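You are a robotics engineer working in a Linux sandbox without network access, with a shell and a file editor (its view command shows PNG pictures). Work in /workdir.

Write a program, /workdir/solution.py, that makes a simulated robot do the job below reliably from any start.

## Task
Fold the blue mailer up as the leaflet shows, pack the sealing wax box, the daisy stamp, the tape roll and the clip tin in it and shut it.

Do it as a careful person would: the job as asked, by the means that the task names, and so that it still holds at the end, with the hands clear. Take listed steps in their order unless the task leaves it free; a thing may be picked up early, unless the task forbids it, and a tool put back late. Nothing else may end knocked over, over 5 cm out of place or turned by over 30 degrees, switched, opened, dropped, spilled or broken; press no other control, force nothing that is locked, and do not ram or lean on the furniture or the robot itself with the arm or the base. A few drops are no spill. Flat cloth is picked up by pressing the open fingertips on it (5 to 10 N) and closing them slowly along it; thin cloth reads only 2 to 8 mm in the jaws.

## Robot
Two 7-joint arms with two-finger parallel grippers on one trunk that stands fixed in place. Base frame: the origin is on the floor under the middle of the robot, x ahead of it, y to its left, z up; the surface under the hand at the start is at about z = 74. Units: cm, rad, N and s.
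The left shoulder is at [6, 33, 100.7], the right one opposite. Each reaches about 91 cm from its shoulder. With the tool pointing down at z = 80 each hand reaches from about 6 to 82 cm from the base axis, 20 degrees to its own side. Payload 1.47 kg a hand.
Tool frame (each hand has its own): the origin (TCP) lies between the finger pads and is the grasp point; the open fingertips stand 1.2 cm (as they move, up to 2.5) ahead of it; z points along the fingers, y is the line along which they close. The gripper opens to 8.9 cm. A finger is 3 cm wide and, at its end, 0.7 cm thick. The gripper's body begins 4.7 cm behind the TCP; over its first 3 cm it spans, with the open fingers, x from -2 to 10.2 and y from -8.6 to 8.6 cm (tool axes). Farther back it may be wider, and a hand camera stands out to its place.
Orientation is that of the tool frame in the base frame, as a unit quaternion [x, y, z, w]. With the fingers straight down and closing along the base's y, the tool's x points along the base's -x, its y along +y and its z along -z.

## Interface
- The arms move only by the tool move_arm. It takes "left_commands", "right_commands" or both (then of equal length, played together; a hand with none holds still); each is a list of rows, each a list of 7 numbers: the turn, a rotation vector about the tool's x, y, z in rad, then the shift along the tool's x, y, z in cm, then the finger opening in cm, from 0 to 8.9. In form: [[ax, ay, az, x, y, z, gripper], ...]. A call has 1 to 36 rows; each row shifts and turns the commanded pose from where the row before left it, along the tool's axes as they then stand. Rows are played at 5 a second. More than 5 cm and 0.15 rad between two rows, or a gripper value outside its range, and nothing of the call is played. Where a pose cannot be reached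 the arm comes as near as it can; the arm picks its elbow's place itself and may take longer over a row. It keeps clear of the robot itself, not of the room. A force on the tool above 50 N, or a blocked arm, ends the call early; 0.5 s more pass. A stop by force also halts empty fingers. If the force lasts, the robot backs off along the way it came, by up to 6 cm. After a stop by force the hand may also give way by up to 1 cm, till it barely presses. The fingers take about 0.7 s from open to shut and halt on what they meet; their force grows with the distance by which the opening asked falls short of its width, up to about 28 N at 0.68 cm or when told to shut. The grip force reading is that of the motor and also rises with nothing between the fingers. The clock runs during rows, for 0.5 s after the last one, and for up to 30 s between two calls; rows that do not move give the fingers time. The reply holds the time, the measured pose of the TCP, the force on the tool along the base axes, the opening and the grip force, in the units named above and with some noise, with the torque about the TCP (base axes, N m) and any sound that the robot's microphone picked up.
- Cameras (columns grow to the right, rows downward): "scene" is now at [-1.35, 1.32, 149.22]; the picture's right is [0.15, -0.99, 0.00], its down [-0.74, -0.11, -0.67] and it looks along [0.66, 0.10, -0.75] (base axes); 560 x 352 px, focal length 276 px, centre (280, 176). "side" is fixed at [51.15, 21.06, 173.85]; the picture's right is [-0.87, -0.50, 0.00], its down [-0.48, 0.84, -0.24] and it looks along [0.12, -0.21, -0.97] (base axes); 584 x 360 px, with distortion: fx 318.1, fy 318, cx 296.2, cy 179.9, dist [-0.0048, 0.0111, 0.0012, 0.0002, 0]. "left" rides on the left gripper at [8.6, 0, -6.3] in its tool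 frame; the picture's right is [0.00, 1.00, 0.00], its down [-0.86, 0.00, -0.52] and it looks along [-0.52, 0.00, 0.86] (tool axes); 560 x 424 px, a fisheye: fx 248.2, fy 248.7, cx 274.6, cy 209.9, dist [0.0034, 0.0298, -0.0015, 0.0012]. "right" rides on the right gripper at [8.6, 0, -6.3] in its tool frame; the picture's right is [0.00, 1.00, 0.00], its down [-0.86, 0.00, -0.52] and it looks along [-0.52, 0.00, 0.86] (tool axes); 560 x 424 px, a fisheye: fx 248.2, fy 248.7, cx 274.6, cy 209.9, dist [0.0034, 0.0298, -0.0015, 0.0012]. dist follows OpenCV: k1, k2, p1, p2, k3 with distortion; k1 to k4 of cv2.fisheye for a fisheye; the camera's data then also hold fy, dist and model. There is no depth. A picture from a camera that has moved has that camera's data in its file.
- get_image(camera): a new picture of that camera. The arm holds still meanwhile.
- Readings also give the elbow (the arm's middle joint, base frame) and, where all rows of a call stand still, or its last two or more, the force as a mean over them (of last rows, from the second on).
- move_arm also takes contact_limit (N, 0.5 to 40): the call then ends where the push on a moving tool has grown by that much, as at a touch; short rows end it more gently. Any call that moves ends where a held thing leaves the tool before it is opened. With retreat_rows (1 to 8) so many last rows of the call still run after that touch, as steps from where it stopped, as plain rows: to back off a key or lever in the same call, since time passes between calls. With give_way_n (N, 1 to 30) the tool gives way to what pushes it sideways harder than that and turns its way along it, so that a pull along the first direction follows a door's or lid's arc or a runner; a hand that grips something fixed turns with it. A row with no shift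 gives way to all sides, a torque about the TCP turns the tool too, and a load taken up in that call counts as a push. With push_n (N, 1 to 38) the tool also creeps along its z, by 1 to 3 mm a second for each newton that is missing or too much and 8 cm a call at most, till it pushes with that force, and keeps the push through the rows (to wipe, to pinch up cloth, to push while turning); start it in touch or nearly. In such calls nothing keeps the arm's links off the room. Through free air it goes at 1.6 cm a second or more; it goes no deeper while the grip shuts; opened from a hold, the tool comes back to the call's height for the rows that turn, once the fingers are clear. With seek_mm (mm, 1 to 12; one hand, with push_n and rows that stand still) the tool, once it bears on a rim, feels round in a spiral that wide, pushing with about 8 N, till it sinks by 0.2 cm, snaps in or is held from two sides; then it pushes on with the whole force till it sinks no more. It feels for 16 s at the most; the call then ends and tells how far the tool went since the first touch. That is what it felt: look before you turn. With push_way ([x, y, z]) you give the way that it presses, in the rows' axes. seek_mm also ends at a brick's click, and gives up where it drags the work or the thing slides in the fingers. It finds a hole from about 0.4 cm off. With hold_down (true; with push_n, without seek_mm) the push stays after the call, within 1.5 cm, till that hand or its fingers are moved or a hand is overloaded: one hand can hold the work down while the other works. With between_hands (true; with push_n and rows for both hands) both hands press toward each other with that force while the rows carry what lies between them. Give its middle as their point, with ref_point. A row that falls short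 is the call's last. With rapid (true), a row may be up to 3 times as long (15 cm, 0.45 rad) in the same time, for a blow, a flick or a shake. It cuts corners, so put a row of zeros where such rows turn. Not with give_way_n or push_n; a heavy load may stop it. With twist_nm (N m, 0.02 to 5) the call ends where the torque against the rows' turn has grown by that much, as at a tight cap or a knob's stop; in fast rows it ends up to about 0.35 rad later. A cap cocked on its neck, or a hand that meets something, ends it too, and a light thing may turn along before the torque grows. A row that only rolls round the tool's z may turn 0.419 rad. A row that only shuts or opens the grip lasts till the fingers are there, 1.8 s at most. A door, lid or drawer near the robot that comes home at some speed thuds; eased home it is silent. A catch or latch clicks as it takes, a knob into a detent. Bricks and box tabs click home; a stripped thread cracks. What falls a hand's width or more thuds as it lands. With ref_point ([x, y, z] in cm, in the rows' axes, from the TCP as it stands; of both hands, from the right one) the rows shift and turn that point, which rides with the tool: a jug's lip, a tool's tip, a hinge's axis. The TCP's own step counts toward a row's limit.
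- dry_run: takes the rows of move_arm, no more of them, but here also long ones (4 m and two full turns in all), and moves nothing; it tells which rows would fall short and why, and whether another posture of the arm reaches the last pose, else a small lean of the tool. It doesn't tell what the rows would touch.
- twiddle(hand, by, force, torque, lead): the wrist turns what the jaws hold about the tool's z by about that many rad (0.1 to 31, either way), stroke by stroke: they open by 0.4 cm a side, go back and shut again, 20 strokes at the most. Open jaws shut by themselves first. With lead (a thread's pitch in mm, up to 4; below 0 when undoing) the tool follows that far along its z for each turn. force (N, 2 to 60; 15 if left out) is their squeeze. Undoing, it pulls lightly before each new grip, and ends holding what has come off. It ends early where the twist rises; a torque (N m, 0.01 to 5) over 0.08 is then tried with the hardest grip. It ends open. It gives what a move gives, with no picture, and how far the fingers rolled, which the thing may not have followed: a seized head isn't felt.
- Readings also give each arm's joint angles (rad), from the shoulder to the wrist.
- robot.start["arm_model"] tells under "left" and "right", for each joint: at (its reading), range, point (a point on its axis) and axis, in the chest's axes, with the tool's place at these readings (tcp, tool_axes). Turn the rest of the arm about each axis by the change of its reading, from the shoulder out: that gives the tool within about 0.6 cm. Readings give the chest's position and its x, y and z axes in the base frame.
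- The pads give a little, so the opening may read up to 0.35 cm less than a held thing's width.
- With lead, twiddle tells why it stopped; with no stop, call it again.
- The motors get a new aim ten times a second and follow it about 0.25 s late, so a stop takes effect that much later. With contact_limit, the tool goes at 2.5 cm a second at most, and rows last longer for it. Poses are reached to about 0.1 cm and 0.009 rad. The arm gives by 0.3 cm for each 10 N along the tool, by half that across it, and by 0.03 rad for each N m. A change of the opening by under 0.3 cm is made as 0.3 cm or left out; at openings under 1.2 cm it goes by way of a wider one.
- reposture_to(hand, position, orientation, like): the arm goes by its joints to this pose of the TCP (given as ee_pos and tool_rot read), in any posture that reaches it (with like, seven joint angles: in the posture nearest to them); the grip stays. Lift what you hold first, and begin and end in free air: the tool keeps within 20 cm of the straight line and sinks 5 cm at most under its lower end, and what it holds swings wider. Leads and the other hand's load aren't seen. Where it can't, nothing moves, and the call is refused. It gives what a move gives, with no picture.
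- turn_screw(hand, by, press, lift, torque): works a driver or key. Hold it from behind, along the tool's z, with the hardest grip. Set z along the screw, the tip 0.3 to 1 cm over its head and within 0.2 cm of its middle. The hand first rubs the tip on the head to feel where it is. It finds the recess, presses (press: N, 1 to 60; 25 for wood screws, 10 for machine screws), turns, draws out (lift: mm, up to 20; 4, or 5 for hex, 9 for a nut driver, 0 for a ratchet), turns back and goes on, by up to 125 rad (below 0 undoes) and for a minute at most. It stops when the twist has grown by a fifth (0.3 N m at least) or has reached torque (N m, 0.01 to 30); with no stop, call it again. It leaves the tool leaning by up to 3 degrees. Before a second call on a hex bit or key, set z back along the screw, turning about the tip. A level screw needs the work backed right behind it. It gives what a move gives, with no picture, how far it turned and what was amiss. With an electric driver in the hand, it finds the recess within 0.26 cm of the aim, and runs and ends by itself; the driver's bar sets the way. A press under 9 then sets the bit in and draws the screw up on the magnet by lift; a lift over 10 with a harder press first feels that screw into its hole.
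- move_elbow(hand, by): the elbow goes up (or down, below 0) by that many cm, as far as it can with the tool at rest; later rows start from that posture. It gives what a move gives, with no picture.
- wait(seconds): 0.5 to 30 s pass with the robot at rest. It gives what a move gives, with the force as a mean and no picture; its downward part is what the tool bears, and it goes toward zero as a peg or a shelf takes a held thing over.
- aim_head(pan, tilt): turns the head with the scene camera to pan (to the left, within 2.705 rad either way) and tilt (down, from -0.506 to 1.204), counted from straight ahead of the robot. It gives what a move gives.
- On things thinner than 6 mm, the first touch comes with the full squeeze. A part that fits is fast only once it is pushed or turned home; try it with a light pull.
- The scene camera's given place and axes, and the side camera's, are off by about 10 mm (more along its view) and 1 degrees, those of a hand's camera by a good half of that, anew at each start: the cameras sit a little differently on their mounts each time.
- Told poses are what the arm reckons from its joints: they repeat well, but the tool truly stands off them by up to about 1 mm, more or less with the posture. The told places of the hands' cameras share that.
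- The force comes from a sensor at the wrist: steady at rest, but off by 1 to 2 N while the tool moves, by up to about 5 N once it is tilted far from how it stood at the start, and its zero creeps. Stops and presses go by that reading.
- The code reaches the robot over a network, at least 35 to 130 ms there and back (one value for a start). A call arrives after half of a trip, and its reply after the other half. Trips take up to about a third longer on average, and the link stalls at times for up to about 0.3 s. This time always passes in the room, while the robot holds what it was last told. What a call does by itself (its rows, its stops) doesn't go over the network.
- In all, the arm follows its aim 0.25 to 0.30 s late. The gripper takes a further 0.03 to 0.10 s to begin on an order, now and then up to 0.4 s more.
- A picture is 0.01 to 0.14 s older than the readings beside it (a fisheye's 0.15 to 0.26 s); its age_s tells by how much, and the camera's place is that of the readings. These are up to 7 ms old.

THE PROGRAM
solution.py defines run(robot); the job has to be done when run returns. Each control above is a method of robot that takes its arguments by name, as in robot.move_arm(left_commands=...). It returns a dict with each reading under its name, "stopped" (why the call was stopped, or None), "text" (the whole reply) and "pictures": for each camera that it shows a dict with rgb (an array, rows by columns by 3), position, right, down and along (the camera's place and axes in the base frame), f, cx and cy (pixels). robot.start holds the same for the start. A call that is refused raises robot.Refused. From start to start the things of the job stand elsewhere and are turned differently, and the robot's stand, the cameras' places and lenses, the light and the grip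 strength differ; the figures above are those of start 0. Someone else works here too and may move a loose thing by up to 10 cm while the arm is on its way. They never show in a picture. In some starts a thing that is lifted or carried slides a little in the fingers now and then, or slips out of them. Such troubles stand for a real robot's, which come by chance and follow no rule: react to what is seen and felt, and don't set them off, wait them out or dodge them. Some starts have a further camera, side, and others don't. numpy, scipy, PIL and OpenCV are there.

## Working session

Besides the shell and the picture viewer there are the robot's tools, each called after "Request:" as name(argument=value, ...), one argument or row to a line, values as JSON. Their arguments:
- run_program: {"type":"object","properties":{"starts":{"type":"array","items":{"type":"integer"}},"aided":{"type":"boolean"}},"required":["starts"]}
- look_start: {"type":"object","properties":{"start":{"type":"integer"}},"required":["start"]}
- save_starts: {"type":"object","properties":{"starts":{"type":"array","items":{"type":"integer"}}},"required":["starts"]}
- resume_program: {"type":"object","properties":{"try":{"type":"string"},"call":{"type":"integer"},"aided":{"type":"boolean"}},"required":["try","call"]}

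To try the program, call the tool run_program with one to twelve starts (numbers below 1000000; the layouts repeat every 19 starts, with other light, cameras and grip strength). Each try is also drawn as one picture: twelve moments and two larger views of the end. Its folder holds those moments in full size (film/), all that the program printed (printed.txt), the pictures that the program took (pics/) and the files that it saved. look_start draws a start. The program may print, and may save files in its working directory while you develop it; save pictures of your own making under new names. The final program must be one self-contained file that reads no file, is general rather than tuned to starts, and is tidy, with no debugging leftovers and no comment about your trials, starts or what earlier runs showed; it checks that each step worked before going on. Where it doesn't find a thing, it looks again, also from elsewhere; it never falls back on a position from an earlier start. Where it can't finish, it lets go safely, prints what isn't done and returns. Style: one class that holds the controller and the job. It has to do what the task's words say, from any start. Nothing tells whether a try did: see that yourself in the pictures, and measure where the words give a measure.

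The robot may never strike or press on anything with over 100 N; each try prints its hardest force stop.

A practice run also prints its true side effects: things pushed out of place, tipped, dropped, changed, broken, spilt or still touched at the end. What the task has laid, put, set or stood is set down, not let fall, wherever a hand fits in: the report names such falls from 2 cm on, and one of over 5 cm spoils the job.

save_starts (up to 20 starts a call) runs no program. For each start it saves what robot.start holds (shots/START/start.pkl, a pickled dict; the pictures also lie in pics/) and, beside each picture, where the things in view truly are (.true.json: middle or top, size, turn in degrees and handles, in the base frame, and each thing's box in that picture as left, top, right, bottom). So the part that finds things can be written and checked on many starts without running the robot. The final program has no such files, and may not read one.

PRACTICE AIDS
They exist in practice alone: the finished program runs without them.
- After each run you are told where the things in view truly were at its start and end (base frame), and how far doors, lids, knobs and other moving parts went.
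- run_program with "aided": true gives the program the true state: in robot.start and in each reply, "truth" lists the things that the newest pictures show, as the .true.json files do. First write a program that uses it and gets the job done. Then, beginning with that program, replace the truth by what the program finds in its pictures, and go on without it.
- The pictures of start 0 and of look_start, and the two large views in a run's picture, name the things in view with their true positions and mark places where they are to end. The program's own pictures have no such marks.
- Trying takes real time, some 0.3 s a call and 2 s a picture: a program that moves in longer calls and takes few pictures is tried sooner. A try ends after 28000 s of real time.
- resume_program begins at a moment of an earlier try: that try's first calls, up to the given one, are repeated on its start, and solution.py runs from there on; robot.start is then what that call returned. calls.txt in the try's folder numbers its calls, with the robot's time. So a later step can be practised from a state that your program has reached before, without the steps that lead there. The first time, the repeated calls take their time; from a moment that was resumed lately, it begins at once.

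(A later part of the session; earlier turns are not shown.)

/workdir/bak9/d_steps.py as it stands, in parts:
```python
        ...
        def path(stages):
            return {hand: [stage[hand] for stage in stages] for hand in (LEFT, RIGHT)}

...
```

```bash
cd /workdir; cat c_vision.py
```

```text
    # ---- Seeing

    def project(self, view, points):
        """Pixel positions of points in the base frame, and the pixels per cm there."""
        error = self.camera_error[view['camera']]
        axes = np.transpose([view['right'], view['down'], view['along']]) @ Rotation.from_rotvec(error[3:] / 50).as_matrix()
        local = (points - view['position']) @ axes - error[:3]
        off, depth = np.linalg.norm(local[..., :2], axis=-1) + 1e-9, local[..., 2]
        if view.get('model') == 'fisheye':
            angle, depth = np.minimum(np.arctan2(off, depth), 1.5), np.hypot(off, depth)
            radius = angle * np.polyval([*view['dist'][::-1], 1], angle ** 2)
        else:
            depth = np.maximum(depth, 5)
            radius = off / depth
        return local[..., :2] * (radius / off)[..., None] * (view['f'], view.get('fy', view['f'])) + (view['cx'], view['cy']), view['f'] / depth

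    def robot_balls(self, hand):
        """Spheres (middles, radii) that cover an arm and its gripper as they stand."""
        joints = self.chain(hand, np.array([self.reading[hand + '_joint angles']]))[2][0]
        (tcp, attitude), gap = self.measured_pose(hand, 0), self.reading[hand + '_finger_gap']
        own = [(0, s * (gap / 2 + 0.5), z, 1.9) for s in HAND for z in (1.2, -0.5, -2)]
        own += [(0, s * (gap / 2 + 2.5), -4, 2.4) for s in HAND] + [(0, 0, -z, 5.3) for z in range(13, 30, 4)]
        own = np.r_[own, GRIPPER[2:6]]
        arm = np.concatenate([np.linspace(joints[i], joints[j], 8) for i, j in ((1, 3), (3, 4), (4, 6))])
        return np.r_[tcp + own[:, :3] @ tool_axes(attitude).T, arm], np.r_[own[:, 3], [7.5] * len(arm)]

    def view(self, camera):
        """A new picture, with where it is blue and where the robot does not hide the table."""
        view = dict(self.call('get_image', camera=camera)['pictures'][camera], camera=camera)
        rgb = cv2.GaussianBlur(view['rgb'].astype(np.float32), (0, 0), 0.7)
        view['blueness'] = rgb[..., 2] - rgb[..., 0]
        view['blue'] = view['blueness'] > 0.1 * (rgb[..., 2] + rgb[..., 0]) + 2
        hidden = np.zeros(rgb.shape[:2], np.uint8)
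        for hand in (LEFT, RIGHT):
            middles, radii = self.robot_balls(hand)
            ahead = (middles - view['position']) @ view['along'] > radii
            for (column, row), scale, radius in zip(*self.project(view, middles[ahead]), radii[ahead]):
                cv2.circle(hidden, (int(column), int(row)), int(1.1 * scale * radius), 1, -1)
        rows, columns = np.indices(hidden.shape)
        view['open'] = (hidden == 0) & (np.hypot(columns - view['cx'], rows - view['cy']) < 1.08 * view['f'])
        return view

    def rims(self):
        """The points round each panel in the base frame, and the panels' normals there."""
        frames = fold(self.angles)
        points = np.concatenate([rim @ frames[name][:3, :2].T + frames[name][:3, 3] for name, rim in RIMS.items()])
        normals = np.repeat([frames[name][:3, 2] for name in RIMS], RIM_SIZES, axis=0)
        return points @ self.frame.T + self.origin, normals @ self.frame.T

    @staticmethod
    def silhouette(view, pixels):
        mask = np.zeros(view['blue'].shape, np.uint8)
        for rim in np.split(np.rint(16 * pixels).astype(np.int32), np.cumsum(RIM_SIZES)[:-1]):
            cv2.fillPoly(mask, [rim], 1, cv2.LINE_8, 4)
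        return mask

    def mismatch(self, views, points):
        """The area of the supposed mailer that is not blue, less the area that is, in cm² a picture."""
        total = 0
        for view in views:
            pixels, scale = self.project(view, points)
            shown = (self.silhouette(view, pixels) > 0) & view['open']
            total += (np.count_nonzero(shown) - 2 * np.count_nonzero(shown & view['blue'])) / np.mean(scale) ** 2
        return total / len(views)

    def edges(self, view, reach):
        """Pairs points of the supposed outline with the blue's edge, up to `reach` cm across it."""
        def sample(image, places):
            places = places.astype(np.float32)
            return cv2.remap(image.astype(np.float32), places[..., 0], places[..., 1], cv2.INTER_LINEAR)

        points, normals = self.rims()
        pixels, scale = self.project(view, points)
        along = pixels[RIM_NEXT] - pixels
        across = along[:, ::-1] * (1, -1) / (np.linalg.norm(along, axis=1, keepdims=True) + 1e-9)
        middles = pixels + along / 2
        inside = sample(self.silhouette(view, pixels), middles[:, None] + across[:, None] * [[-2], [2]])
        across *= np.sign(inside[:, :1] - inside[:, 1:])
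        face = np.sign(np.sum((self.project(view, points + normals)[0] - pixels) * across, axis=1))
        width = max(3, reach * np.mean(scale))
        steps = np.arange(-width - 2, width + 2.1, 0.5)
        lines = middles[:, None] + across[:, None] * steps[:, None]
        outer = (inside.min(1) < 0.05) & (inside.max(1) > 0.5) & (sample(view['open'], lines).min(1) > 0.5)
        blueness, blue = sample(view['blueness'], lines), sample(view['blue'], lines)
        drop = blueness[:, 3:-5] - blueness[:, 5:-3]
        drop = np.maximum(drop, 0) * (blue[:, :-8] > 0.5) * (blue[:, 8:] < 0.5)
        steps = steps[4:-4]
        best = np.argmax(drop * np.exp(-(steps / width) ** 2), axis=1)
        peak = np.maximum(drop - 0.5 * drop[np.arange(len(best)), best][:, None], 0) * (abs(steps - steps[best][:, None]) < 1.6)
        found = np.flatnonzero(outer & (peak.sum(1) > 2))
        offset = peak[found] @ steps / peak[found].sum(1)
        return found, face[found], across[found], np.sum(middles * across, axis=1)[found] + offset, np.count_nonzero(outer)

    def fit(self, views, creases=(), cameras=(), reaches=(1.5, 1.0, 0.6, 0.4)):
        """Fits the mailer's place, the given creases and the given cameras' mounts to the blue's edges.

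        Returns the share of the visible outline that lies on such an edge."""
        def apply(values):
            self.set_frame(values[:2], 5 * values[2])
            self.angles.update(zip(creases, 10 * values[3:]))
            self.camera_error.update(zip(cameras, values[3 + len(creases):].reshape(-1, 6)))

        def misses(values):
            apply(values)
            (points, normals), parts = self.rims(), []
            for view, (found, face, across, wanted, _) in zip(views, pairs):
                places = (points[found] + points[RIM_NEXT[found]]) / 2 + 0.09 * face[:, None] * normals[found]
                parts.append(np.sum(self.project(view, places)[0] * across, axis=1) - wanted)
            return np.concatenate(parts)

        values = np.r_[self.origin[:2], self.heading / 5, [self.angles.get(name, 0) / 10 for name in creases],
                       np.ravel([self.camera_error[camera] for camera in cameras])]
        prior = np.r_[values[:3 + len(creases)], np.zeros(6 * len(cameras))]
        pull = np.diag(np.r_[[0.05] * 3, [1.0] * len(creases), [2.0] * 6 * len(cameras)])
        for reach in np.repeat(reaches, 2):
            pairs = [self.edges(view, reach) for view in views]
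            miss = misses(values)
            slope = np.transpose([(misses(values + 0.01 * step) - miss) / 0.01 for step in np.eye(len(values))])
            change = np.zeros(len(values))
            for _ in range(6):
                weighted = slope.T / (1 + ((miss + slope @ change) / (2 * reach)) ** 2)
                change = -np.linalg.solve(weighted @ slope + pull, weighted @ miss + pull @ (values - prior))
            values = values + change
            apply(values)
        return np.count_nonzero(abs(misses(values)) < 1.5) / max(1, sum(pair[-1] for pair in pairs))

    def look(self, *cameras):
        """Pictures from these cameras, or from the head and the hands that are at rest."""
        self.call('wait', seconds=0.5)
        return [self.view(camera) for camera in cameras or ('scene', *sorted(self.resting))]

    def search(self, views, middle, turns):
        """Tries places round `middle` and headings on a grid that narrows, and keeps the best."""
        def cost(place):
            self.set_frame(place[:2], place[2])
            return self.mismatch(views, local @ self.frame.T + self.origin)

        local = (self.rims()[0] - self.origin) @ self.frame
        shifts = np.arange(-12, 13, 3)
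        best = min(((middle[0] + x, middle[1] + y, a) for x in shifts for y in shifts for a in turns), key=cost)
        for size in (1.5, 1.5, 0.7, 0.7):
            best = min((best + size * (np.array(step) - 1) * (1, 1, 3) for step in np.ndindex(3, 3, 3)), key=cost)
        cost(best)

    def scan(self, views, crease):
        """Tries a crease through its whole range and keeps the angle that suits the pictures best."""
        def cost(angle):
            self.angles[crease] = angle
            return self.mismatch(views, self.rims()[0]) + 0.04 * abs(angle - believed)

        believed = self.angles[crease]
        cost(min([believed, *range(-30, 101, 10)], key=cost))

    def locate(self, *worked):
        """Looks where the mailer lies and how its loose creases stand; those just `worked` may stand anyhow."""
        angles, origin, heading = self.angles, self.origin, self.heading
        loose = [crease for crease in angles if crease not in self.locked]
        for attempt in range(3):
            self.angles = dict(angles)
            self.set_frame(origin, heading)
            if attempt == 2:
                for hand in sorted(self.resting):
                    self.move(hand, [self.here(hand, (-4, 0, 5))])
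                    self.resting.add(hand)
            views = self.look()
            if attempt:
                self.search(views, origin, heading + np.arange(-30, 31, 10))
            for crease in worked:
                self.scan(views, crease)
            if self.fit(views, loose) > (0.7, 0.6, 0.5)[attempt]:
                return
        raise Unfinished('the mailer is not to be seen as it should be')

    def find_blank(self):
        """Looks round for the flat blank with the head camera."""
        grid = np.stack(np.meshgrid(np.arange(30, 100), np.arange(-60, 70), [self.table]), -1)[:, :, 0]
        for pan in (0.2, 0.6, -0.4):
            self.call('aim_head', pan=pan, tilt=0.88)
            views = self.look()
            pixels = self.project(views[0], grid)[0].astype(np.float32)
            blue = cv2.GaussianBlur(cv2.remap(views[0]['blue'].astype(np.float32), pixels, None, cv2.INTER_LINEAR), (0, 0), 8)
            self.search(views, grid.reshape(-1, 3)[blue.argmax()], range(-180, 180, 15))
            if self.fit(views) > 0.5:
                return
        raise Unfinished('the blue mailer was not found')

    def calibrate(self):
        """Fits the cameras' mounts to views of the flat blank with the hands turned different ways."""
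        for _ in range(3):
            views = []
            for left, right in ((-25, 170), (150, -110)):
                for hand, heading in ((LEFT, left), (RIGHT, right)):
                    self.ready(hand, [(self.rest_pose(hand)[0][0], lean(0, 0, heading), 0)])
                views += self.look(LEFT, RIGHT)
            self.rest(LEFT, RIGHT)
            views += self.look()
            self.search(views[-3:], self.origin, self.heading + np.arange(-30, 31, 10))
            if self.fit(views, cameras=list(self.camera_error), reaches=(4, 3, 2, 1, 0.6, 0.4)) > 0.85:
                return
            self.camera_error = {camera: np.zeros(6) for camera in self.camera_error}
        raise Unfinished('the cameras do not agree on where the mailer lies')

    def gift_marks(self, view, name, middle, half):
        """A map of the level plane round `middle`: its places, their brightness, and where the gift's colour shows."""
        def around(image):
            band = (abs(GRAIN * np.hypot(*(np.indices((25, 25)) - 12)) - 1.3) < 0.15).astype(np.float32)
            return cv2.filter2D(image.astype(np.float32), -1, band / band.sum())

        x, y = (np.arange(-size, size, GRAIN) for size in half)
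        places = middle + np.stack(np.meshgrid(x, y, [0.0]), -1)[:, :, 0]
        pixels = self.project(view, places)[0].astype(np.float32)
        rgb = cv2.remap(cv2.GaussianBlur(view['rgb'].astype(np.float32), (0, 0), 0.7), pixels, None, cv2.INTER_LINEAR) + 4
        light, red, blue = np.log(rgb.sum(2)), np.log(rgb[..., 0] / rgb[..., 1]), np.log(rgb[..., 2] / rgb[..., 1])
        purple = red + 0.8 * blue
        if name == STAMP:
            wood = around((abs(purple + 0.07) < 0.17) & (blue < -0.2) & (red > 0.05) & (light > around(light) - 0.2))
            marks = (cv2.dilate(wood, np.ones((13, 13))) > 0.8) & (light < around(light) - 0.15) & (purple > around(purple) + 0.04)
        else:
            vivid = (rgb[..., 0] - rgb[..., 1] > 22) | (red > 0.6)
            marks = {WAX: vivid & (purple > 0.22) & (blue < -0.1), TAPE: vivid & (purple > 0.15) & (blue > -0.1),
                     TIN: (purple < -0.18) & (red < 0.08) & (blue < -0.05)}[name]
        return places, light, marks & (light > 3.9)

    def fit_gift(self, view, name, peak):
        """Fits a gift near `peak`: the wax box and the tape roll by their colour, the stamp's top and the tin's label
        by their brightness. Returns how well it fits, the middle of its top and the heading of its length."""
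        def cells(points):
            return (points - places[0, 0, :2]) / GRAIN

        def outline(pose):
            return pose[:2] + shape @ np.array([[cos(pose[2]), sin(pose[2])], [-sin(pose[2]), cos(pose[2])]])

        def overlap(pose):
            top, eye = outline(pose), view['position']
            foot = top + (eye[:2] - top) * height / (eye[2] - peak[2] + height)
            shown = np.zeros(blob.shape, np.uint8)
            cv2.fillConvexPoly(shown, cv2.convexHull(np.rint(16 * cells(np.r_[top, foot])).astype(np.int32)), 1, cv2.LINE_8, 4)
            return np.count_nonzero(shown & blob) / np.count_nonzero(shown | blob)

        def contrast(pose):
            rim = outline(pose)
            along = np.roll(rim, -1, axis=0) - rim
            out = 0.2 * along[:, ::-1] * (1, -1) / np.linalg.norm(along, axis=1, keepdims=True)
            lines = cells(np.stack([rim + along / 2 - out, rim + along / 2 + out])).astype(np.float32)
            inner, outer = cv2.remap(light, lines, None, cv2.INTER_LINEAR)
            return np.mean(np.tanh((6 if name == STAMP else 3) * (inner - outer)))

        length, width, height = GIFTS[name][:3]
        places, light, marks = self.gift_marks(view, name, peak, (11, 11))
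        near = marks & (np.linalg.norm(places - peak, axis=2) < (1.5 if name == STAMP else 3))
        if not near.any():
            return 0, peak, 0
        joined = cv2.connectedComponents(cv2.dilate(marks.astype(np.uint8), np.ones((3, 3))))[1]
        marks = near if name == STAMP else marks & np.isin(joined, joined[near])
        blob = cv2.fillConvexPoly(np.zeros(marks.shape, np.uint8), cv2.convexHull(cv2.findNonZero(marks.astype(np.uint8))), 1)
        centre = places[blob > 0].mean(0)[:2]
        if length == width:
            shape = (width / 2 - 0.33 * (name == TIN)) * np.array([(cos(a), sin(a)) for a in range(0, 360, 15)])
            poses = [np.r_[centre + 0.3 * (np.array(step) - 10), 0] for step in np.ndindex(21, 21)]
        else:
            shape = ring(rectangle(-length / 2, length / 2, -width / 2, width / 2))
            poses = [np.r_[centre, a] for a in range(0, 180, 6)]
        score = contrast if name in (STAMP, TIN) else overlap
        best = max(poses, key=score)
        for size in (0.8, 0.8, 0.4, 0.4, 0.2, 0.1) if name == WAX else (0.1, 0.1):
            best = max((best + size * (np.array(step) - 1) * (1, 1, 15) for step in np.ndindex(3, 3, 3)), key=score)
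        return score(best), np.r_[best[:2], peak[2]], best[2]

    def spot_gift(self, view, name, middle, half, least=0.5):
        """The middle of a gift's top and the heading of its length, sought on the level plane round `middle`; or None."""
        places, _, marks = self.gift_marks(view, name, middle, half)
        density = cv2.GaussianBlur(marks.astype(np.float32), (0, 0), (0.8 if name == STAMP else 1.6) / GRAIN)
        fits = []
        while density.max() > 0.07 and len(fits) < 4:
            peak = places.reshape(-1, 3)[density.argmax()]
            fits.append(self.fit_gift(view, name, peak))
            density[np.linalg.norm(places - peak, axis=2) < 4] = 0
        score, *found = max(fits, key=lambda fit: fit[0], default=[0])
        return found if score > least else None

    def seek_gifts(self, *names):
        """Looks over the table beside the mailer with the right hand until it has seen these gifts."""
        found, nearest = {}, self.origin[1] - (23 if self.angles else 0)
        for x, y in ((60, 0), (56, 10), (64, -12), (60, -26)):
            y = min(self.tray + y, nearest)
            self.ready(RIGHT, [(np.array([x, y, self.table + 26]), lean(0, 0, 180), self.gap[RIGHT])])
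            view, = self.look(RIGHT)
            for name in set(names) - set(found):
                seen = self.spot_gift(view, name, np.array([66, y, self.table + 0.4 + GIFTS[name][2]]), (22, 26))
                found.update({name: seen} if seen else {})
            if len(found) == len(names):
                return [found[name] for name in names]
        raise Unfinished('the ' + ' and the '.join(sorted(set(names) - set(found))) + ' could not be found')
```

```bash
cd /workdir; grep -h "spot .* (4, 2)" runs/062_start*/log.txt | sort -k3,3 | cut -c1-130; grep -h "spot .* (8, 10)" runs/062_start*/log.txt | sort -k3,3 | cut -c1-130; ls runs/062_start101 runs/062_start101/pics | head -150
```

```text
#264 spot clip  (4, 2) at [56.8 17.2 83.9] 2 from middle [0.0 -0.0 0.0] [1. 1. 1.] None
#264 spot clip  (4, 2) at [57.0 16.9 83.8] -2 from middle [0.1 0.1 0.0] [1. 1. 1.] None
#265 spot clip  (4, 2) at [56.4 8.9 83.8] 2 from middle [-0.6 0.1 0.0] [0.98 0.98 0.98] None
#265 spot clip  (4, 2) at [56.9 11.9 83.8] -2 from middle [0.1 -0.0 0.0] [1. 1. 1.] None
#275 spot clip  (4, 2) at [57.3 16.6 83.8] 0 from middle [0.4 0.1 0.0] [1. 1. 1. 1.] None
#275 spot clip  (4, 2) at [58.1 17.1 83.8] -3 from middle [-0.0 0.1 0.0] [1. 1. 1. 1.] None
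#276 spot clip  (4, 2) at [59.2 19.5 83.8] -3 from middle [-0.2 -0.0 0.0] [1.   1.   0.99] None
#285 spot clip  (4, 2) at [59.5 17.1 83.8] 3 from middle [0.2 0.1 0.0] [1. 1. 1.] None
#287 spot clip  (4, 2) at [56.6 22.4 83.8] 2 from middle [-0.3 0.1 0.0] [0.99 0.99 0.95] None
#289 spot clip  (4, 2) at [56.7 16.7 83.8] -3 from middle [-0.2 0.0 0.0] [1. 1.] None
#294 spot clip  (4, 2) at [59.6 19.2 83.8] -3 from middle [0.2 0.1 0.0] [1. 1. 1.] None
#295 spot clip  (4, 2) at [57.8 19.8 83.8] 3 from middle [0.1 0.1 0.0] [1. 1. 1.] None
#220 spot daisy (4, 2) at [51.9 14.2 84.0] -3 from middle [-0.5 -0.2 0.0] [0.91] None
#220 spot daisy (4, 2) at [52.0 14.7 84.1] 4 from middle [-0.3 -0.1 0.0] [0.93] None
#221 spot daisy (4, 2) at [52.0 9.3 84.0] 4 from middle [-0.3 -0.1 0.0] [0.92] None
#221 spot daisy (4, 2) at [52.3 6.4 84.0] 3 from middle [-0.2 0.1 0.0] [0.95] None
#223 spot daisy (4, 2) at [51.3 14.2 84.0] 2 from middle [-1.1 0.1 0.0] [0.88] None
#231 spot daisy (4, 2) at [53.3 14.5 84.0] -2 from middle [-0.4 0.1 0.0] [0.95] None
#232 spot daisy (4, 2) at [54.5 16.9 84.0] 3 from middle [-0.5 -0.0 0.0] [0.91] None
#233 spot daisy (4, 2) at [51.5 19.9 84.0] 3 from middle [-0.9 0.1 0.0] [0.96] None
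#233 spot daisy (4, 2) at [54.5 14.4 84.0] 4 from middle [-0.4 -0.1 0.0] [0.85] None
#234 spot daisy (4, 2) at [54.8 16.6 84.0] 0 from middle [-0.3 0.0 0.0] [0.91] None
#245 spot daisy (4, 2) at [52.4 14.4 84.0] 177 from middle [-0.1 0.2 0.0] [0.9] None
#251 spot daisy (4, 2) at [53.2 17.1 84.0] 9 from middle [-0.1 -0.0 0.0] [0.92] None
#198 spot seali (4, 2) at [54.1 10.7 83.9] -2 from middle [-0.4 0.1 0.0] [0.91 0.91 0.91 0.91] None
#198 spot seali (4, 2) at [54.3 10.6 83.8] -2 from middle [-0.3 0.0 0.0] [0.88 0.88 0.88] None
#199 spot seali (4, 2) at [54.0 2.5 83.8] -2 from middle [-0.7 0.0 0.0] [0.86 0.86 0.86] None
#199 spot seali (4, 2) at [54.5 5.4 83.8] 0 from middle [-0.1 -0.1 0.0] [0.87 0.87 0.87] None
#201 spot seali (4, 2) at [54.2 10.2 83.8] 0 from middle [-0.4 0.2 0.0] [0.93 0.93 0.93 0.93] None
#209 spot seali (4, 2) at [56.0 10.5 83.8] 0 from middle [0.0 0.1 0.0] [0.94 0.94 0.94] None
#210 spot seali (4, 2) NONE [0.56 0.56 0.56] None
#211 spot seali (4, 2) at [54.8 15.9 83.8] 0 from middle [0.1 0.1 0.0] [0.96 0.96 0.96 0.68] None
#211 spot seali (4, 2) at [57.1 10.7 83.8] -2 from middle [0.1 0.1 0.0] [0.92 0.92 0.92 0.92] None
#212 spot seali (4, 2) at [56.3 12.7 83.8] 2 from middle [-0.9 0.2 0.0] [0.85 0.85 0.82 0.87] None
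#223 spot seali (4, 2) at [54.3 10.1 83.8] 2 from middle [-0.4 0.1 0.0] [0.88 0.88 0.88 0.88] None
#229 spot seali (4, 2) at [55.6 13.1 83.8] -2 from middle [0.1 0.1 0.0] [0.91 0.91 0.91 0.91] None
#242 spot tape  (4, 2) at [52.6 19.0 83.8] -2 from middle [-0.0 0.1 0.0] [0.97 0.61 0.97 0.97] None
#242 spot tape  (4, 2) at [52.8 19.3 83.9] 0 from middle [0.2 0.1 0.0] [0.94 0.72 0.94 0.94] None
#243 spot tape  (4, 2) at [52.4 11.0 83.8] -2 from middle [-0.3 0.2 0.0] [0.95 0.67 0.95 0.95] None
#243 spot tape  (4, 2) at [52.4 13.8 83.8] 0 from middle [-0.1 -0.0 0.0] [0.93 0.72 0.93 0.93] None
#245 spot tape  (4, 2) at [52.4 18.8 83.8] 3 from middle [-0.2 0.2 0.0] [0.91 0.73 0.91 0.91] None
#253 spot tape  (4, 2) at [53.3 19.0 83.8] 2 from middle [-0.6 0.1 0.0] [0.94 0.74 0.94 0.94] None
#254 spot tape  (4, 2) at [55.5 21.5 83.8] -3 from middle [0.4 0.1 0.0] [0.95 0.82 0.95 0.95] None
#255 spot tape  (4, 2) at [54.9 19.1 83.8] 2 from middle [-0.2 0.2 0.0] [0.91 0.67 0.91 0.91] None
#265 spot tape  (4, 2) at [52.4 24.3 83.8] 2 from middle [-0.3 0.0 0.0] [0.95 0.68 0.95 0.95] None
#267 spot tape  (4, 2) at [52.5 18.8 83.8] 0 from middle [-0.2 0.1 0.0] [0.94 0.81 0.94 0.94] None
#273 spot tape  (4, 2) at [53.3 21.8 83.8] 0 from middle [-0.1 0.2 0.0] [0.95 0.74 0.95 0.95] None
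#273 spot tape  (4, 2) at [54.7 21.3 83.8] -2 from middle [-0.5 0.2 0.0] [0.9  0.73 0.9  0.9 ] None
#270 spot clip  (8, 10) at [56.8 16.9 76.2] -3 from middle [2.5 2.3 0.0] [1.] None
#270 spot clip  (8, 10) at [57.0 17.3 76.3] 0 from middle [2.7 2.2 0.0] [1.] None
#271 spot clip  (8, 10) at [56.5 11.8 76.2] 3 from middle [2.3 2.1 0.0] [1.] None
#271 spot clip  (8, 10) at [57.4 8.9 76.2] -2 from middle [3.0 2.3 0.0] [1. 1.] None
#281 spot clip  (8, 10) at [53.7 13.6 76.2] 2 from middle [-0.6 -0.8 0.0] [0.72] None
#281 spot clip  (8, 10) at [58.2 17.1 76.2] 0 from middle [2.6 2.4 0.0] [1. 1.] None
#282 spot clip  (8, 10) at [59.6 19.5 76.2] 0 from middle [2.8 2.2 0.0] [1. 1.] None
#291 spot clip  (8, 10) at [59.4 17.2 76.2] 0 from middle [2.6 2.4 0.0] [1.] None
#293 spot clip  (8, 10) at [57.4 22.4 76.2] 0 from middle [3.1 2.3 0.0] [1.] None
#295 spot clip  (8, 10) at [57.0 16.8 76.2] 0 from middle [2.6 2.2 0.0] [1.] None
#300 spot clip  (8, 10) at [59.4 19.2 76.2] 2 from middle [2.5 2.2 0.0] [1.] None
#301 spot clip  (8, 10) at [57.7 19.8 76.2] 0 from middle [2.6 2.3 0.0] [1. 1.] None
#226 spot daisy (8, 10) at [52.5 14.7 76.5] -2 from middle [-1.8 -0.4 0.0] [0.   1.   0.14] None
#226 spot daisy (8, 10) at [52.9 14.3 76.4] 0 from middle [-1.4 -0.4 0.0] [0.33 1.   0.39] None
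#227 spot daisy (8, 10) at [52.4 9.4 76.4] 0 from middle [-1.8 -0.3 0.0] [0.23 1.   0.31] None
#227 spot daisy (8, 10) at [52.5 6.4 76.4] 0 from middle [-1.8 -0.3 0.0] [0. 1.] None
#229 spot daisy (8, 10) at [53.5 14.0 76.4] 0 from middle [-0.8 -0.4 0.0] [0.23 1.  ] None
#237 spot daisy (8, 10) at [53.9 14.5 76.4] -2 from middle [-1.7 -0.3 0.0] [1.] None
#238 spot daisy (8, 10) at [55.4 17.0 76.4] -2 from middle [-1.5 -0.3 0.0] [1.  0.1] None
#239 spot daisy (8, 10) at [53.1 19.7 76.4] -2 from middle [-1.3 -0.4 0.0] [1.   0.27] None
#239 spot daisy (8, 10) at [55.4 14.4 76.4] 2 from middle [-1.4 -0.4 0.0] [0.13 1.   0.11] None
#240 spot daisy (8, 10) at [55.3 16.6 76.4] 2 from middle [-1.7 -0.3 0.0] [0.15 1.  ] None
#251 spot daisy (8, 10) at [52.7 14.4 76.4] -2 from middle [-1.7 -0.1 0.0] [0. 1.] None
#257 spot daisy (8, 10) at [53.5 17.1 76.4] 2 from middle [-1.7 -0.4 0.0] [1.   0.39] None
#204 spot seali (8, 10) at [55.1 10.1 76.2] 0 from middle [0.8 -4.9 0.0] [0.81 0.81 0.81 0.81] None
#204 spot seali (8, 10) at [55.2 10.7 76.3] 0 from middle [1.0 -4.4 0.0] [0.83 0.83 0.83 0.83] None
#205 spot seali (8, 10) at [55.0 5.3 76.2] 0 from middle [0.8 -4.7 0.0] [0.81 0.81 0.81 0.81] None
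#205 spot seali (8, 10) at [55.5 2.1 76.2] -2 from middle [1.1 -4.8 0.0] [0.83 0.83 0.83 0.83] None
#207 spot seali (8, 10) at [54.9 10.2 76.2] 0 from middle [0.6 -4.3 0.0] [0.82 0.82 0.82 0.82] None
#215 spot seali (8, 10) at [55.8 10.4 76.2] 0 from middle [0.2 -4.6 0.0] [0.86 0.86 0.86 0.86] None
#216 spot seali (8, 10) at [57.4 12.1 76.2] 0 from middle [0.8 -4.5 0.0] [0.84 0.84 0.84 0.84] None
#217 spot seali (8, 10) at [54.3 15.8 76.2] 0 from middle [0.0 -4.5 0.0] [0.84 0.84 0.84 0.84] None
#217 spot seali (8, 10) at [57.1 10.4 76.2] 0 from middle [0.4 -4.7 0.0] [0.83 0.83 0.83 0.83] None
#218 spot seali (8, 10) at [58.3 12.6 76.2] -3 from middle [1.4 -4.4 0.0] [0.81 0.81 0.81 0.81] None
#229 spot seali (8, 10) at [54.8 10.0 76.2] -3 from middle [0.5 -4.5 0.0] [0.8 0.8 0.8 0.8] None
#235 spot seali (8, 10) at [55.4 13.1 76.2] 0 from middle [0.3 -4.4 0.0] [0.84 0.84 0.84 0.84] None
#248 spot tape  (8, 10) at [52.5 19.4 76.3] 2 from middle [-1.7 4.4 0.0] [0.89] None
#248 spot tape  (8, 10) at [52.9 19.0 76.2] -2 from middle [-1.4 4.3 0.0] [0.81] None
#249 spot tape  (8, 10) at [52.7 13.9 76.2] 3 from middle [-1.5 4.2 0.0] [0.7] None
#249 spot tape  (8, 10) at [53.2 11.0 76.2] 2 from middle [-1.2 4.3 0.0] [0.9  0.53] None
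#251 spot tape  (8, 10) at [53.2 18.8 76.2] 0 from middle [-1.2 4.4 0.0] [0.89] None
#258 spot tape  (8, 10) NONE [] None
#259 spot tape  (8, 10) at [54.2 19.1 76.2] -2 from middle [-1.4 4.3 0.0] [0.87] None
#260 spot tape  (8, 10) at [54.9 21.7 76.2] 3 from middle [-1.9 4.4 0.0] [0.88] None
#261 spot tape  (8, 10) at [55.3 19.1 76.2] 2 from middle [-1.5 4.3 0.0] [0.9] None
#271 spot tape  (8, 10) at [52.8 24.3 76.2] 2 from middle [-1.5 4.2 0.0] [0.91] None
#273 spot tape  (8, 10) at [52.9 18.8 76.2] 3 from middle [-1.5 4.2 0.0] [0.8] None
#279 spot tape  (8, 10) at [53.6 21.8 76.2] 0 from middle [-1.6 4.3 0.0] [0.84] None
#279 spot tape  (8, 10) at [55.8 21.2 76.2] 0 from middle [-1.1 4.3 0.0] [0.87] None
runs/062_start101:
calls.txt
film
film.png
log.txt
pics
printed.txt
solution.py
state_fold_lid_wings.txt
state_make_back.txt
state_make_front.txt
state_make_left_ears.txt
state_make_left_side.txt
state_make_lid.txt
state_make_right_ears.txt
state_make_right_side.txt
state_make_square.txt
state_make_tuck.txt
state_pack_gifts.txt
state_prepare.txt
state_shut.txt
views.txt

runs/062_start101/pics:
000_left.json
000_left.png
000_right.json
000_right.png
000_scene.json
000_scene.png
000_side.json
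000_side.png
004_scene.json
004_scene.png
009_left.json
009_left.png
010_right.json
010_right.png
026_left.json
026_left.png
027_right.json
027_right.png
033_left.json
033_left.png
034_right.json
034_right.png
039_scene.json
039_scene.png
040_left.json
040_left.png
041_right.json
041_right.png
045_right.json
045_right.png
049_scene.json
049_scene.png
050_left.json
050_left.png
051_right.json
051_right.png
063_scene.json
063_scene.png
064_left.json
064_left.png
065_right.json
065_right.png
094_scene.json
094_scene.png
095_left.json
095_left.png
096_right.json
096_right.png
109_scene.json
109_scene.png
110_right.json
110_right.png
113_scene.json
113_scene.png
114_right.json
114_right.png
122_scene.json
122_scene.png
123_right.json
123_right.png
131_scene.json
131_scene.png
132_right.json
132_right.png
146_scene.json
146_scene.png
147_right.json
147_right.png
167_scene.json
167_scene.png
168_left.json
168_left.png
171_scene.json
171_scene.png
172_left.json
172_left.png
180_scene.json
180_scene.png
181_left.json
181_left.png
189_scene.json
189_scene.png
190_left.json
190_left.png
193_scene.json
193_scene.png
194_left.json
194_left.png
211_scene.json
211_scene.png
212_left.json
212_left.png
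217_scene.json
217_scene.png
218_left.json
218_left.png
219_right.json
219_right.png
222_right.json
222_right.png
226_right.json
226_right.png
233_right.json
233_right.png
239_right.json
239_right.png
243_scene.json
243_scene.png
244_left.json
244_left.png
247_right.json
247_right.png
251_right.json
251_right.png
256_right.json
256_right.png
263_right.json
263_right.png
266_scene.json
266_scene.png
267_left.json
267_left.png
270_right.json
270_right.png
274_right.json
274_right.png
```

```bash
cd /workdir; ls runs/062_start101/pics | grep right.png | tail -24; cat mont.py; cat dev.py | head -120
```

```text
222_right.png
226_right.png
233_right.png
239_right.png
247_right.png
251_right.png
256_right.png
263_right.png
270_right.png
274_right.png
279_right.png
286_right.png
293_right.png
297_right.png
301_right.png
305_right.png
311_right.png
317_right.png
326_right.png
340_right.png
353_right.png
364_right.png
378_right.png
396_right.png
import sys,glob,os
from PIL import Image, ImageDraw
def latest(): return sorted(glob.glob('/workdir/runs/*'),key=lambda p:int(os.path.basename(p).split('_')[0]))[-1]
if __name__=='__main__':
    a=sys.argv[1:]
    run=latest()
    if a and a[0].startswith('r='): run=sorted(glob.glob(f'/workdir/runs/{int(a[0][2:]):03d}_*'))[0]; a=a[1:]
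    fs=sorted(f for f in glob.glob(run+'/pics/*.png') if not os.path.basename(f).startswith('000'))
    if a: fs=[f for f in fs if any(k in os.path.basename(f) for k in a)]
    fs=fs[-9:]
    n=len(fs); cols=3 if n>4 else min(n,2)
    W,H=560,(424 if any('left' in f or 'right' in f for f in fs) else 360)
    M=Image.new('RGB',(W*cols,H*((n+cols-1)//cols)))
    for i,f in enumerate(fs):
        im=Image.open(f).convert('RGB')
        if 'left' in f or 'right' in f: im=im.rotate(180)
        im=im.point(lambda v:int(255*(v/255)**0.8))
        ImageDraw.Draw(im).text((5,5),os.path.basename(f),fill=(255,255,0)); M.paste(im,((i%cols)*W,(i//cols)*H))
    M.save('/workdir/tmp/a.png'); print(run,[os.path.basename(f) for f in fs])


import sys, pickle, time, base64
np.set_printoptions(precision=2, suppress=True, linewidth=200)
L, R = LEFT, RIGHT
LOG = open('log.txt', 'w')
def log(*a): print(*a, file=LOG, flush=True)
fmt = lambda v: '[' + ' '.join(f'{x:.1f}' for x in v) + ']'
class Dev(MailerJob):
    def __init__(self, robot):
        self.n = 0; self.T = {}; self.old = {}
        self.resumed = 'arm_model' not in robot.start or robot.start['clock'] > 1
        if 'arm_model' not in robot.start: robot.start['arm_model'] = ARM_MODEL
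        super().__init__(robot); self.keep(robot.start)
    def keep(self, r):
        for t in r.get('truth', []) or []: self.T[t['name']] = t
    def who(self):
        f = sys._getframe(2)
        while f.f_code.co_name in ('move', 'move_both', 'reposture', 'ready', 'rest', 'call', 'pic'): f = f.f_back
        return f.f_code.co_name
    def tip(self, h):
        M = Rotation.from_quat(self.reading[h + '_tool_rot']).as_matrix()
        p = np.array(self.reading[h + '_ee_pos']) + M[:, 2] * fingertip(self.reading[h + '_finger_gap'])
        return self.frame.T @ (p - self.origin)
    def call(self, name, **kw):
        try: r = super().call(name, **kw)
        except self.robot.Refused as e:
            log('REFUSED', name, str(e)[:200]); raise
        self.n += 1; self.keep(r)
        if name == 'reposture_to':
            h = kw['hand']; d = np.abs(np.array(r[h + '_joint angles']) - kw['like']).max()
            if sys._getframe(2).f_code.co_name != 'rest': log(f"#{self.n} {self.who()} ready {h[0]} {fmt(kw['like'])} off {d:.1f} cost {fmt(self.plan_note)}", r['stopped'] or '')
            elif d > .3 or r['stopped']: log(f'#{self.n} rest {h} off {d:.1f}', r['stopped'])
        if name == 'move_arm' or (name == 'wait' and kw['seconds'] > 1):
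            self.say(self.who() if name == 'move_arm' else 'wait', [h for h in (L, R) if h + '_commands' in kw])
            extra = [l for l in r['text'].split('\n') if not l.startswith(('clock', 'left_', 'right_', 'chest', 'head pan', 'hardest', 'stops so', 'truth')) and 'joints allow' not in l]
            if extra: log('   !!', ' / '.join(extra)[:260], [fmt(r[h + '_joint angles']) for h in (L, R) if 'short' in r['text']])
        return r
    def say(self, tag='', hands=(L, R)):
        r = self.reading
        s = ' '.join(f"{h[0].upper()}{fmt(self.tip(h))} F{fmt(self.frame.T @ np.array(r[h + '_wrist_force']))}" + (f" g{r[h + '_finger_gap']}" if r[h + '_finger_gap'] > .05 else '') for h in hands)
        now = {t['name'][12:]: t['now'] for t in r.get('truth', []) if 'now' in t}
        ch = {k: v for k, v in now.items() if abs(v - self.old.get(k, 0)) > 1.4}; self.old.update(ch)
        ang = ', '.join(f"{k} {v:.0f}" for k, v in ch.items()).replace('left ', 'L').replace('right ', 'R').replace(' wall', '')
        m = [t for t in r.get('truth', []) if t['name'] == 'blue mailer']
        ms = f"{fmt(self.frame.T @ (np.array(m[0]['centre']) - self.origin))} y{(m[0]['yaw'] + 90 - self.heading + 180) % 360 - 180:.0f} t{m[0]['tilt']}" if m else ''
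        for t in r.get('truth', []):
            if t['name'] in GIFTS:
                p = np.array(t['centre']); was = self.old.get(t['name'], p); self.old[t['name']] = p
                if np.linalg.norm(p - was) > .25:
                    q = Rotation.from_quat(r['right_tool_rot']).as_matrix().T @ (p - r['right_ee_pos'])
                    ang += f" <{t['name'][:5]} {'tool' + fmt(q) if np.linalg.norm(q) < 6 else fmt(p)} t{t['tilt']}>"
        log(f"#{self.n} {tag}: {s} | {ms} {ang}")
    def pic(self, *cams):
        for c in cams: r = self.call('get_image', camera=c)
        return r
    def spot_gift(self, view, name, middle, half, least=0.5):
        t = self.T.get(name)
        if 'fake' in vars(self.robot): return [middle, 0] if half == (4, 2) else [self.origin, 0] if half == (8, 10) else [np.r_[t['centre'][:2], middle[2]], t['yaw']]
        self.scores = []; r = super().spot_gift(view, name, middle, half, least)
        log(f'#{self.n} spot', name[:5], half, 'NONE' if r is None else f"err {fmt(r[0] - (*t['centre'][:2], t['foot_top_z'][1]))} {(r[1] - t['yaw'] + 90) % 180 - 90:.0f} from middle {fmt(r[0] - middle)}" if t else f'at {fmt(r[0])} {r[1]:.0f} from middle {fmt(r[0] - middle)}', np.array(self.scores), t and (t['centre'], t['yaw'], t['tilt']))
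        return r
    def holds(self, name): return 'fake' in vars(self.robot) or super().holds(name)
    def fit_gift(self, *a):
        r = super().fit_gift(*a); self.scores.append(r[0]); return r
    def fit(self, *a, **k):
        if 'fake' in vars(self.robot): p = self.true_pose(); self.set_frame(p, p[2]); return 1
        s = super().fit(*a, **k); self.shares.append(s); return s
    def search(self, *a):
        if 'fake' not in vars(self.robot): super().search(*a)
    def scan(self, *a):
        if 'fake' not in vars(self.robot): super().scan(*a)
    def gifts(self):
        self.pic('scene')
        log('gifts', [(n[:5], fmt(self.frame.T @ (self.T[n]['centre'] - self.origin)), round(self.T[n]['yaw'] - self.heading), self.T[n]['tilt']) for n in GIFTS])
    def pivots(self):
        self.pic('side')
        for n, t in self.T.items():
            if 'pivot' in t: log(n, self.frame.T @ (t['pivot'] - self.origin), self.frame.T @ (t['centre'] - self.origin), t['now'], t['shut_open'], [self.frame.T @ (h - self.origin) for h in t.get('handles', [])])
    def view(self, camera):
        v = super().view(camera)
        if 'fake' in vars(self.robot): return v
        rec = dict(meta={k: x for k, x in v.items() if k not in ('rgb', 'blue', 'blueness', 'open')}, sum=int(v['rgb'].sum()), reading={k: x for k, x in self.reading.items() if k not in ('pictures', 'truth', 'text', 'arm_model')},
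                   n=self.n, tag=getattr(self, 'tag', ''), T=self.T, state={k: getattr(self, k) for k in ('angles', 'origin', 'heading', 'table', 'camera_error')})
        open('views.txt', 'ab').write(base64.b64encode(pickle.dumps(rec)) + b'\n')
        return v
    def true_pose(self):
        m = self.T['blue mailer']; return np.array([*m['centre'][:2], (m['yaw'] + 180) % 360 - 90])
    def true_angles(self):
        names = {'front wall': 'front', 'back wall': 'back', 'tuck flap': 'tuck'}
        return {names.get(n[12:], n[12:].replace('outer ', '')): t['now'] for n, t in self.T.items() if 'now' in t}
    def locate(self, *worked):
        self.tag = 'locate ' + ' '.join(worked); self.shares = []
        try: super().locate(*worked)
        finally:
            self.tag = ''
            if 'blue mailer' in self.T:
                ta = self.true_angles(); e = np.r_[self.origin[:2], self.heading] - self.true_pose()
                off = ' '.join(f"{n.replace('right ', 'R').replace('left ', 'L')}:{a:.0f}/{ta[n]:.0f}" for n, a in self.angles.items() if n in ta and (n in worked or (n not in self.locked and abs(a - ta[n]) > (15 if 'ear' in n or 'wing' in n else 3))))
                log(f'#{self.n} locate', fmt(np.r_[self.origin[:2], self.heading]), 'err', fmt(e), np.array(self.shares), off, f"t={self.reading['clock']:.0f}")
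            else: log(f'#{self.n} locate', fmt(np.r_[self.origin[:2], self.heading]), np.array(self.shares), {n: round(self.angles[n]) for n in worked}, f"t={self.reading['clock']:.0f}")
    def pack_gifts(self):
        super().pack_gifts()
        if self.T: self.gifts()
    def let_go(self):
        import traceback; log('STOP', traceback.format_exc()[-500:].replace('\n', ' | ')); self.say('STOP'); self.pic('scene', 'left', 'right'); super().let_go()
    def steps(self):
        def wrap(step):
            def go():
                name = step.__name__
                if 'fake' not in vars(self.robot): open(f'state_{name}.txt', 'wb').write(base64.b64encode(pickle.dumps((name, {k: v for k, v in vars(self).items() if k not in SKIP}))))
                log(f'== {name} after call {self.n}'); step()
                if name == 'prepare': log('table', self.table, 'edge', self.edge, 'lane', self.lane)
            return go
        S = super().steps(); names = [s.__name__ for _, s in S]
        return [(n, wrap(s)) for n, s in S[names.index(self.first) if self.first else 0:names.index(LAST) + 1]]

SKIP = ('robot', 'reading', 'arms', 'resumed', 'first')
def run(robot):
    b = Dev(robot); b.first = None; b.shares = []
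```

```bash
cd /workdir; python3 mont.py r=62 x >/dev/null 2>&1; python3 - <<'E'
from PIL import Image, ImageDraw
d='runs/062_start101/pics/'
fs=['226','251','256','263','279','286','305','311']
import os
fs=[f for f in fs if os.path.exists(d+f+'_right.png')]
M=Image.new('RGB',(560*3,424*3))
for i,f in enumerate(fs):
    im=Image.open(d+f+'_right.png').convert('RGB').rotate(180); ImageDraw.Draw(im).text((5,5),f,fill=(255,255,0)); M.paste(im,((i%3)*560,(i//3)*424))
M.save('tmp/a.png')
E
```

```text
(no output)
```

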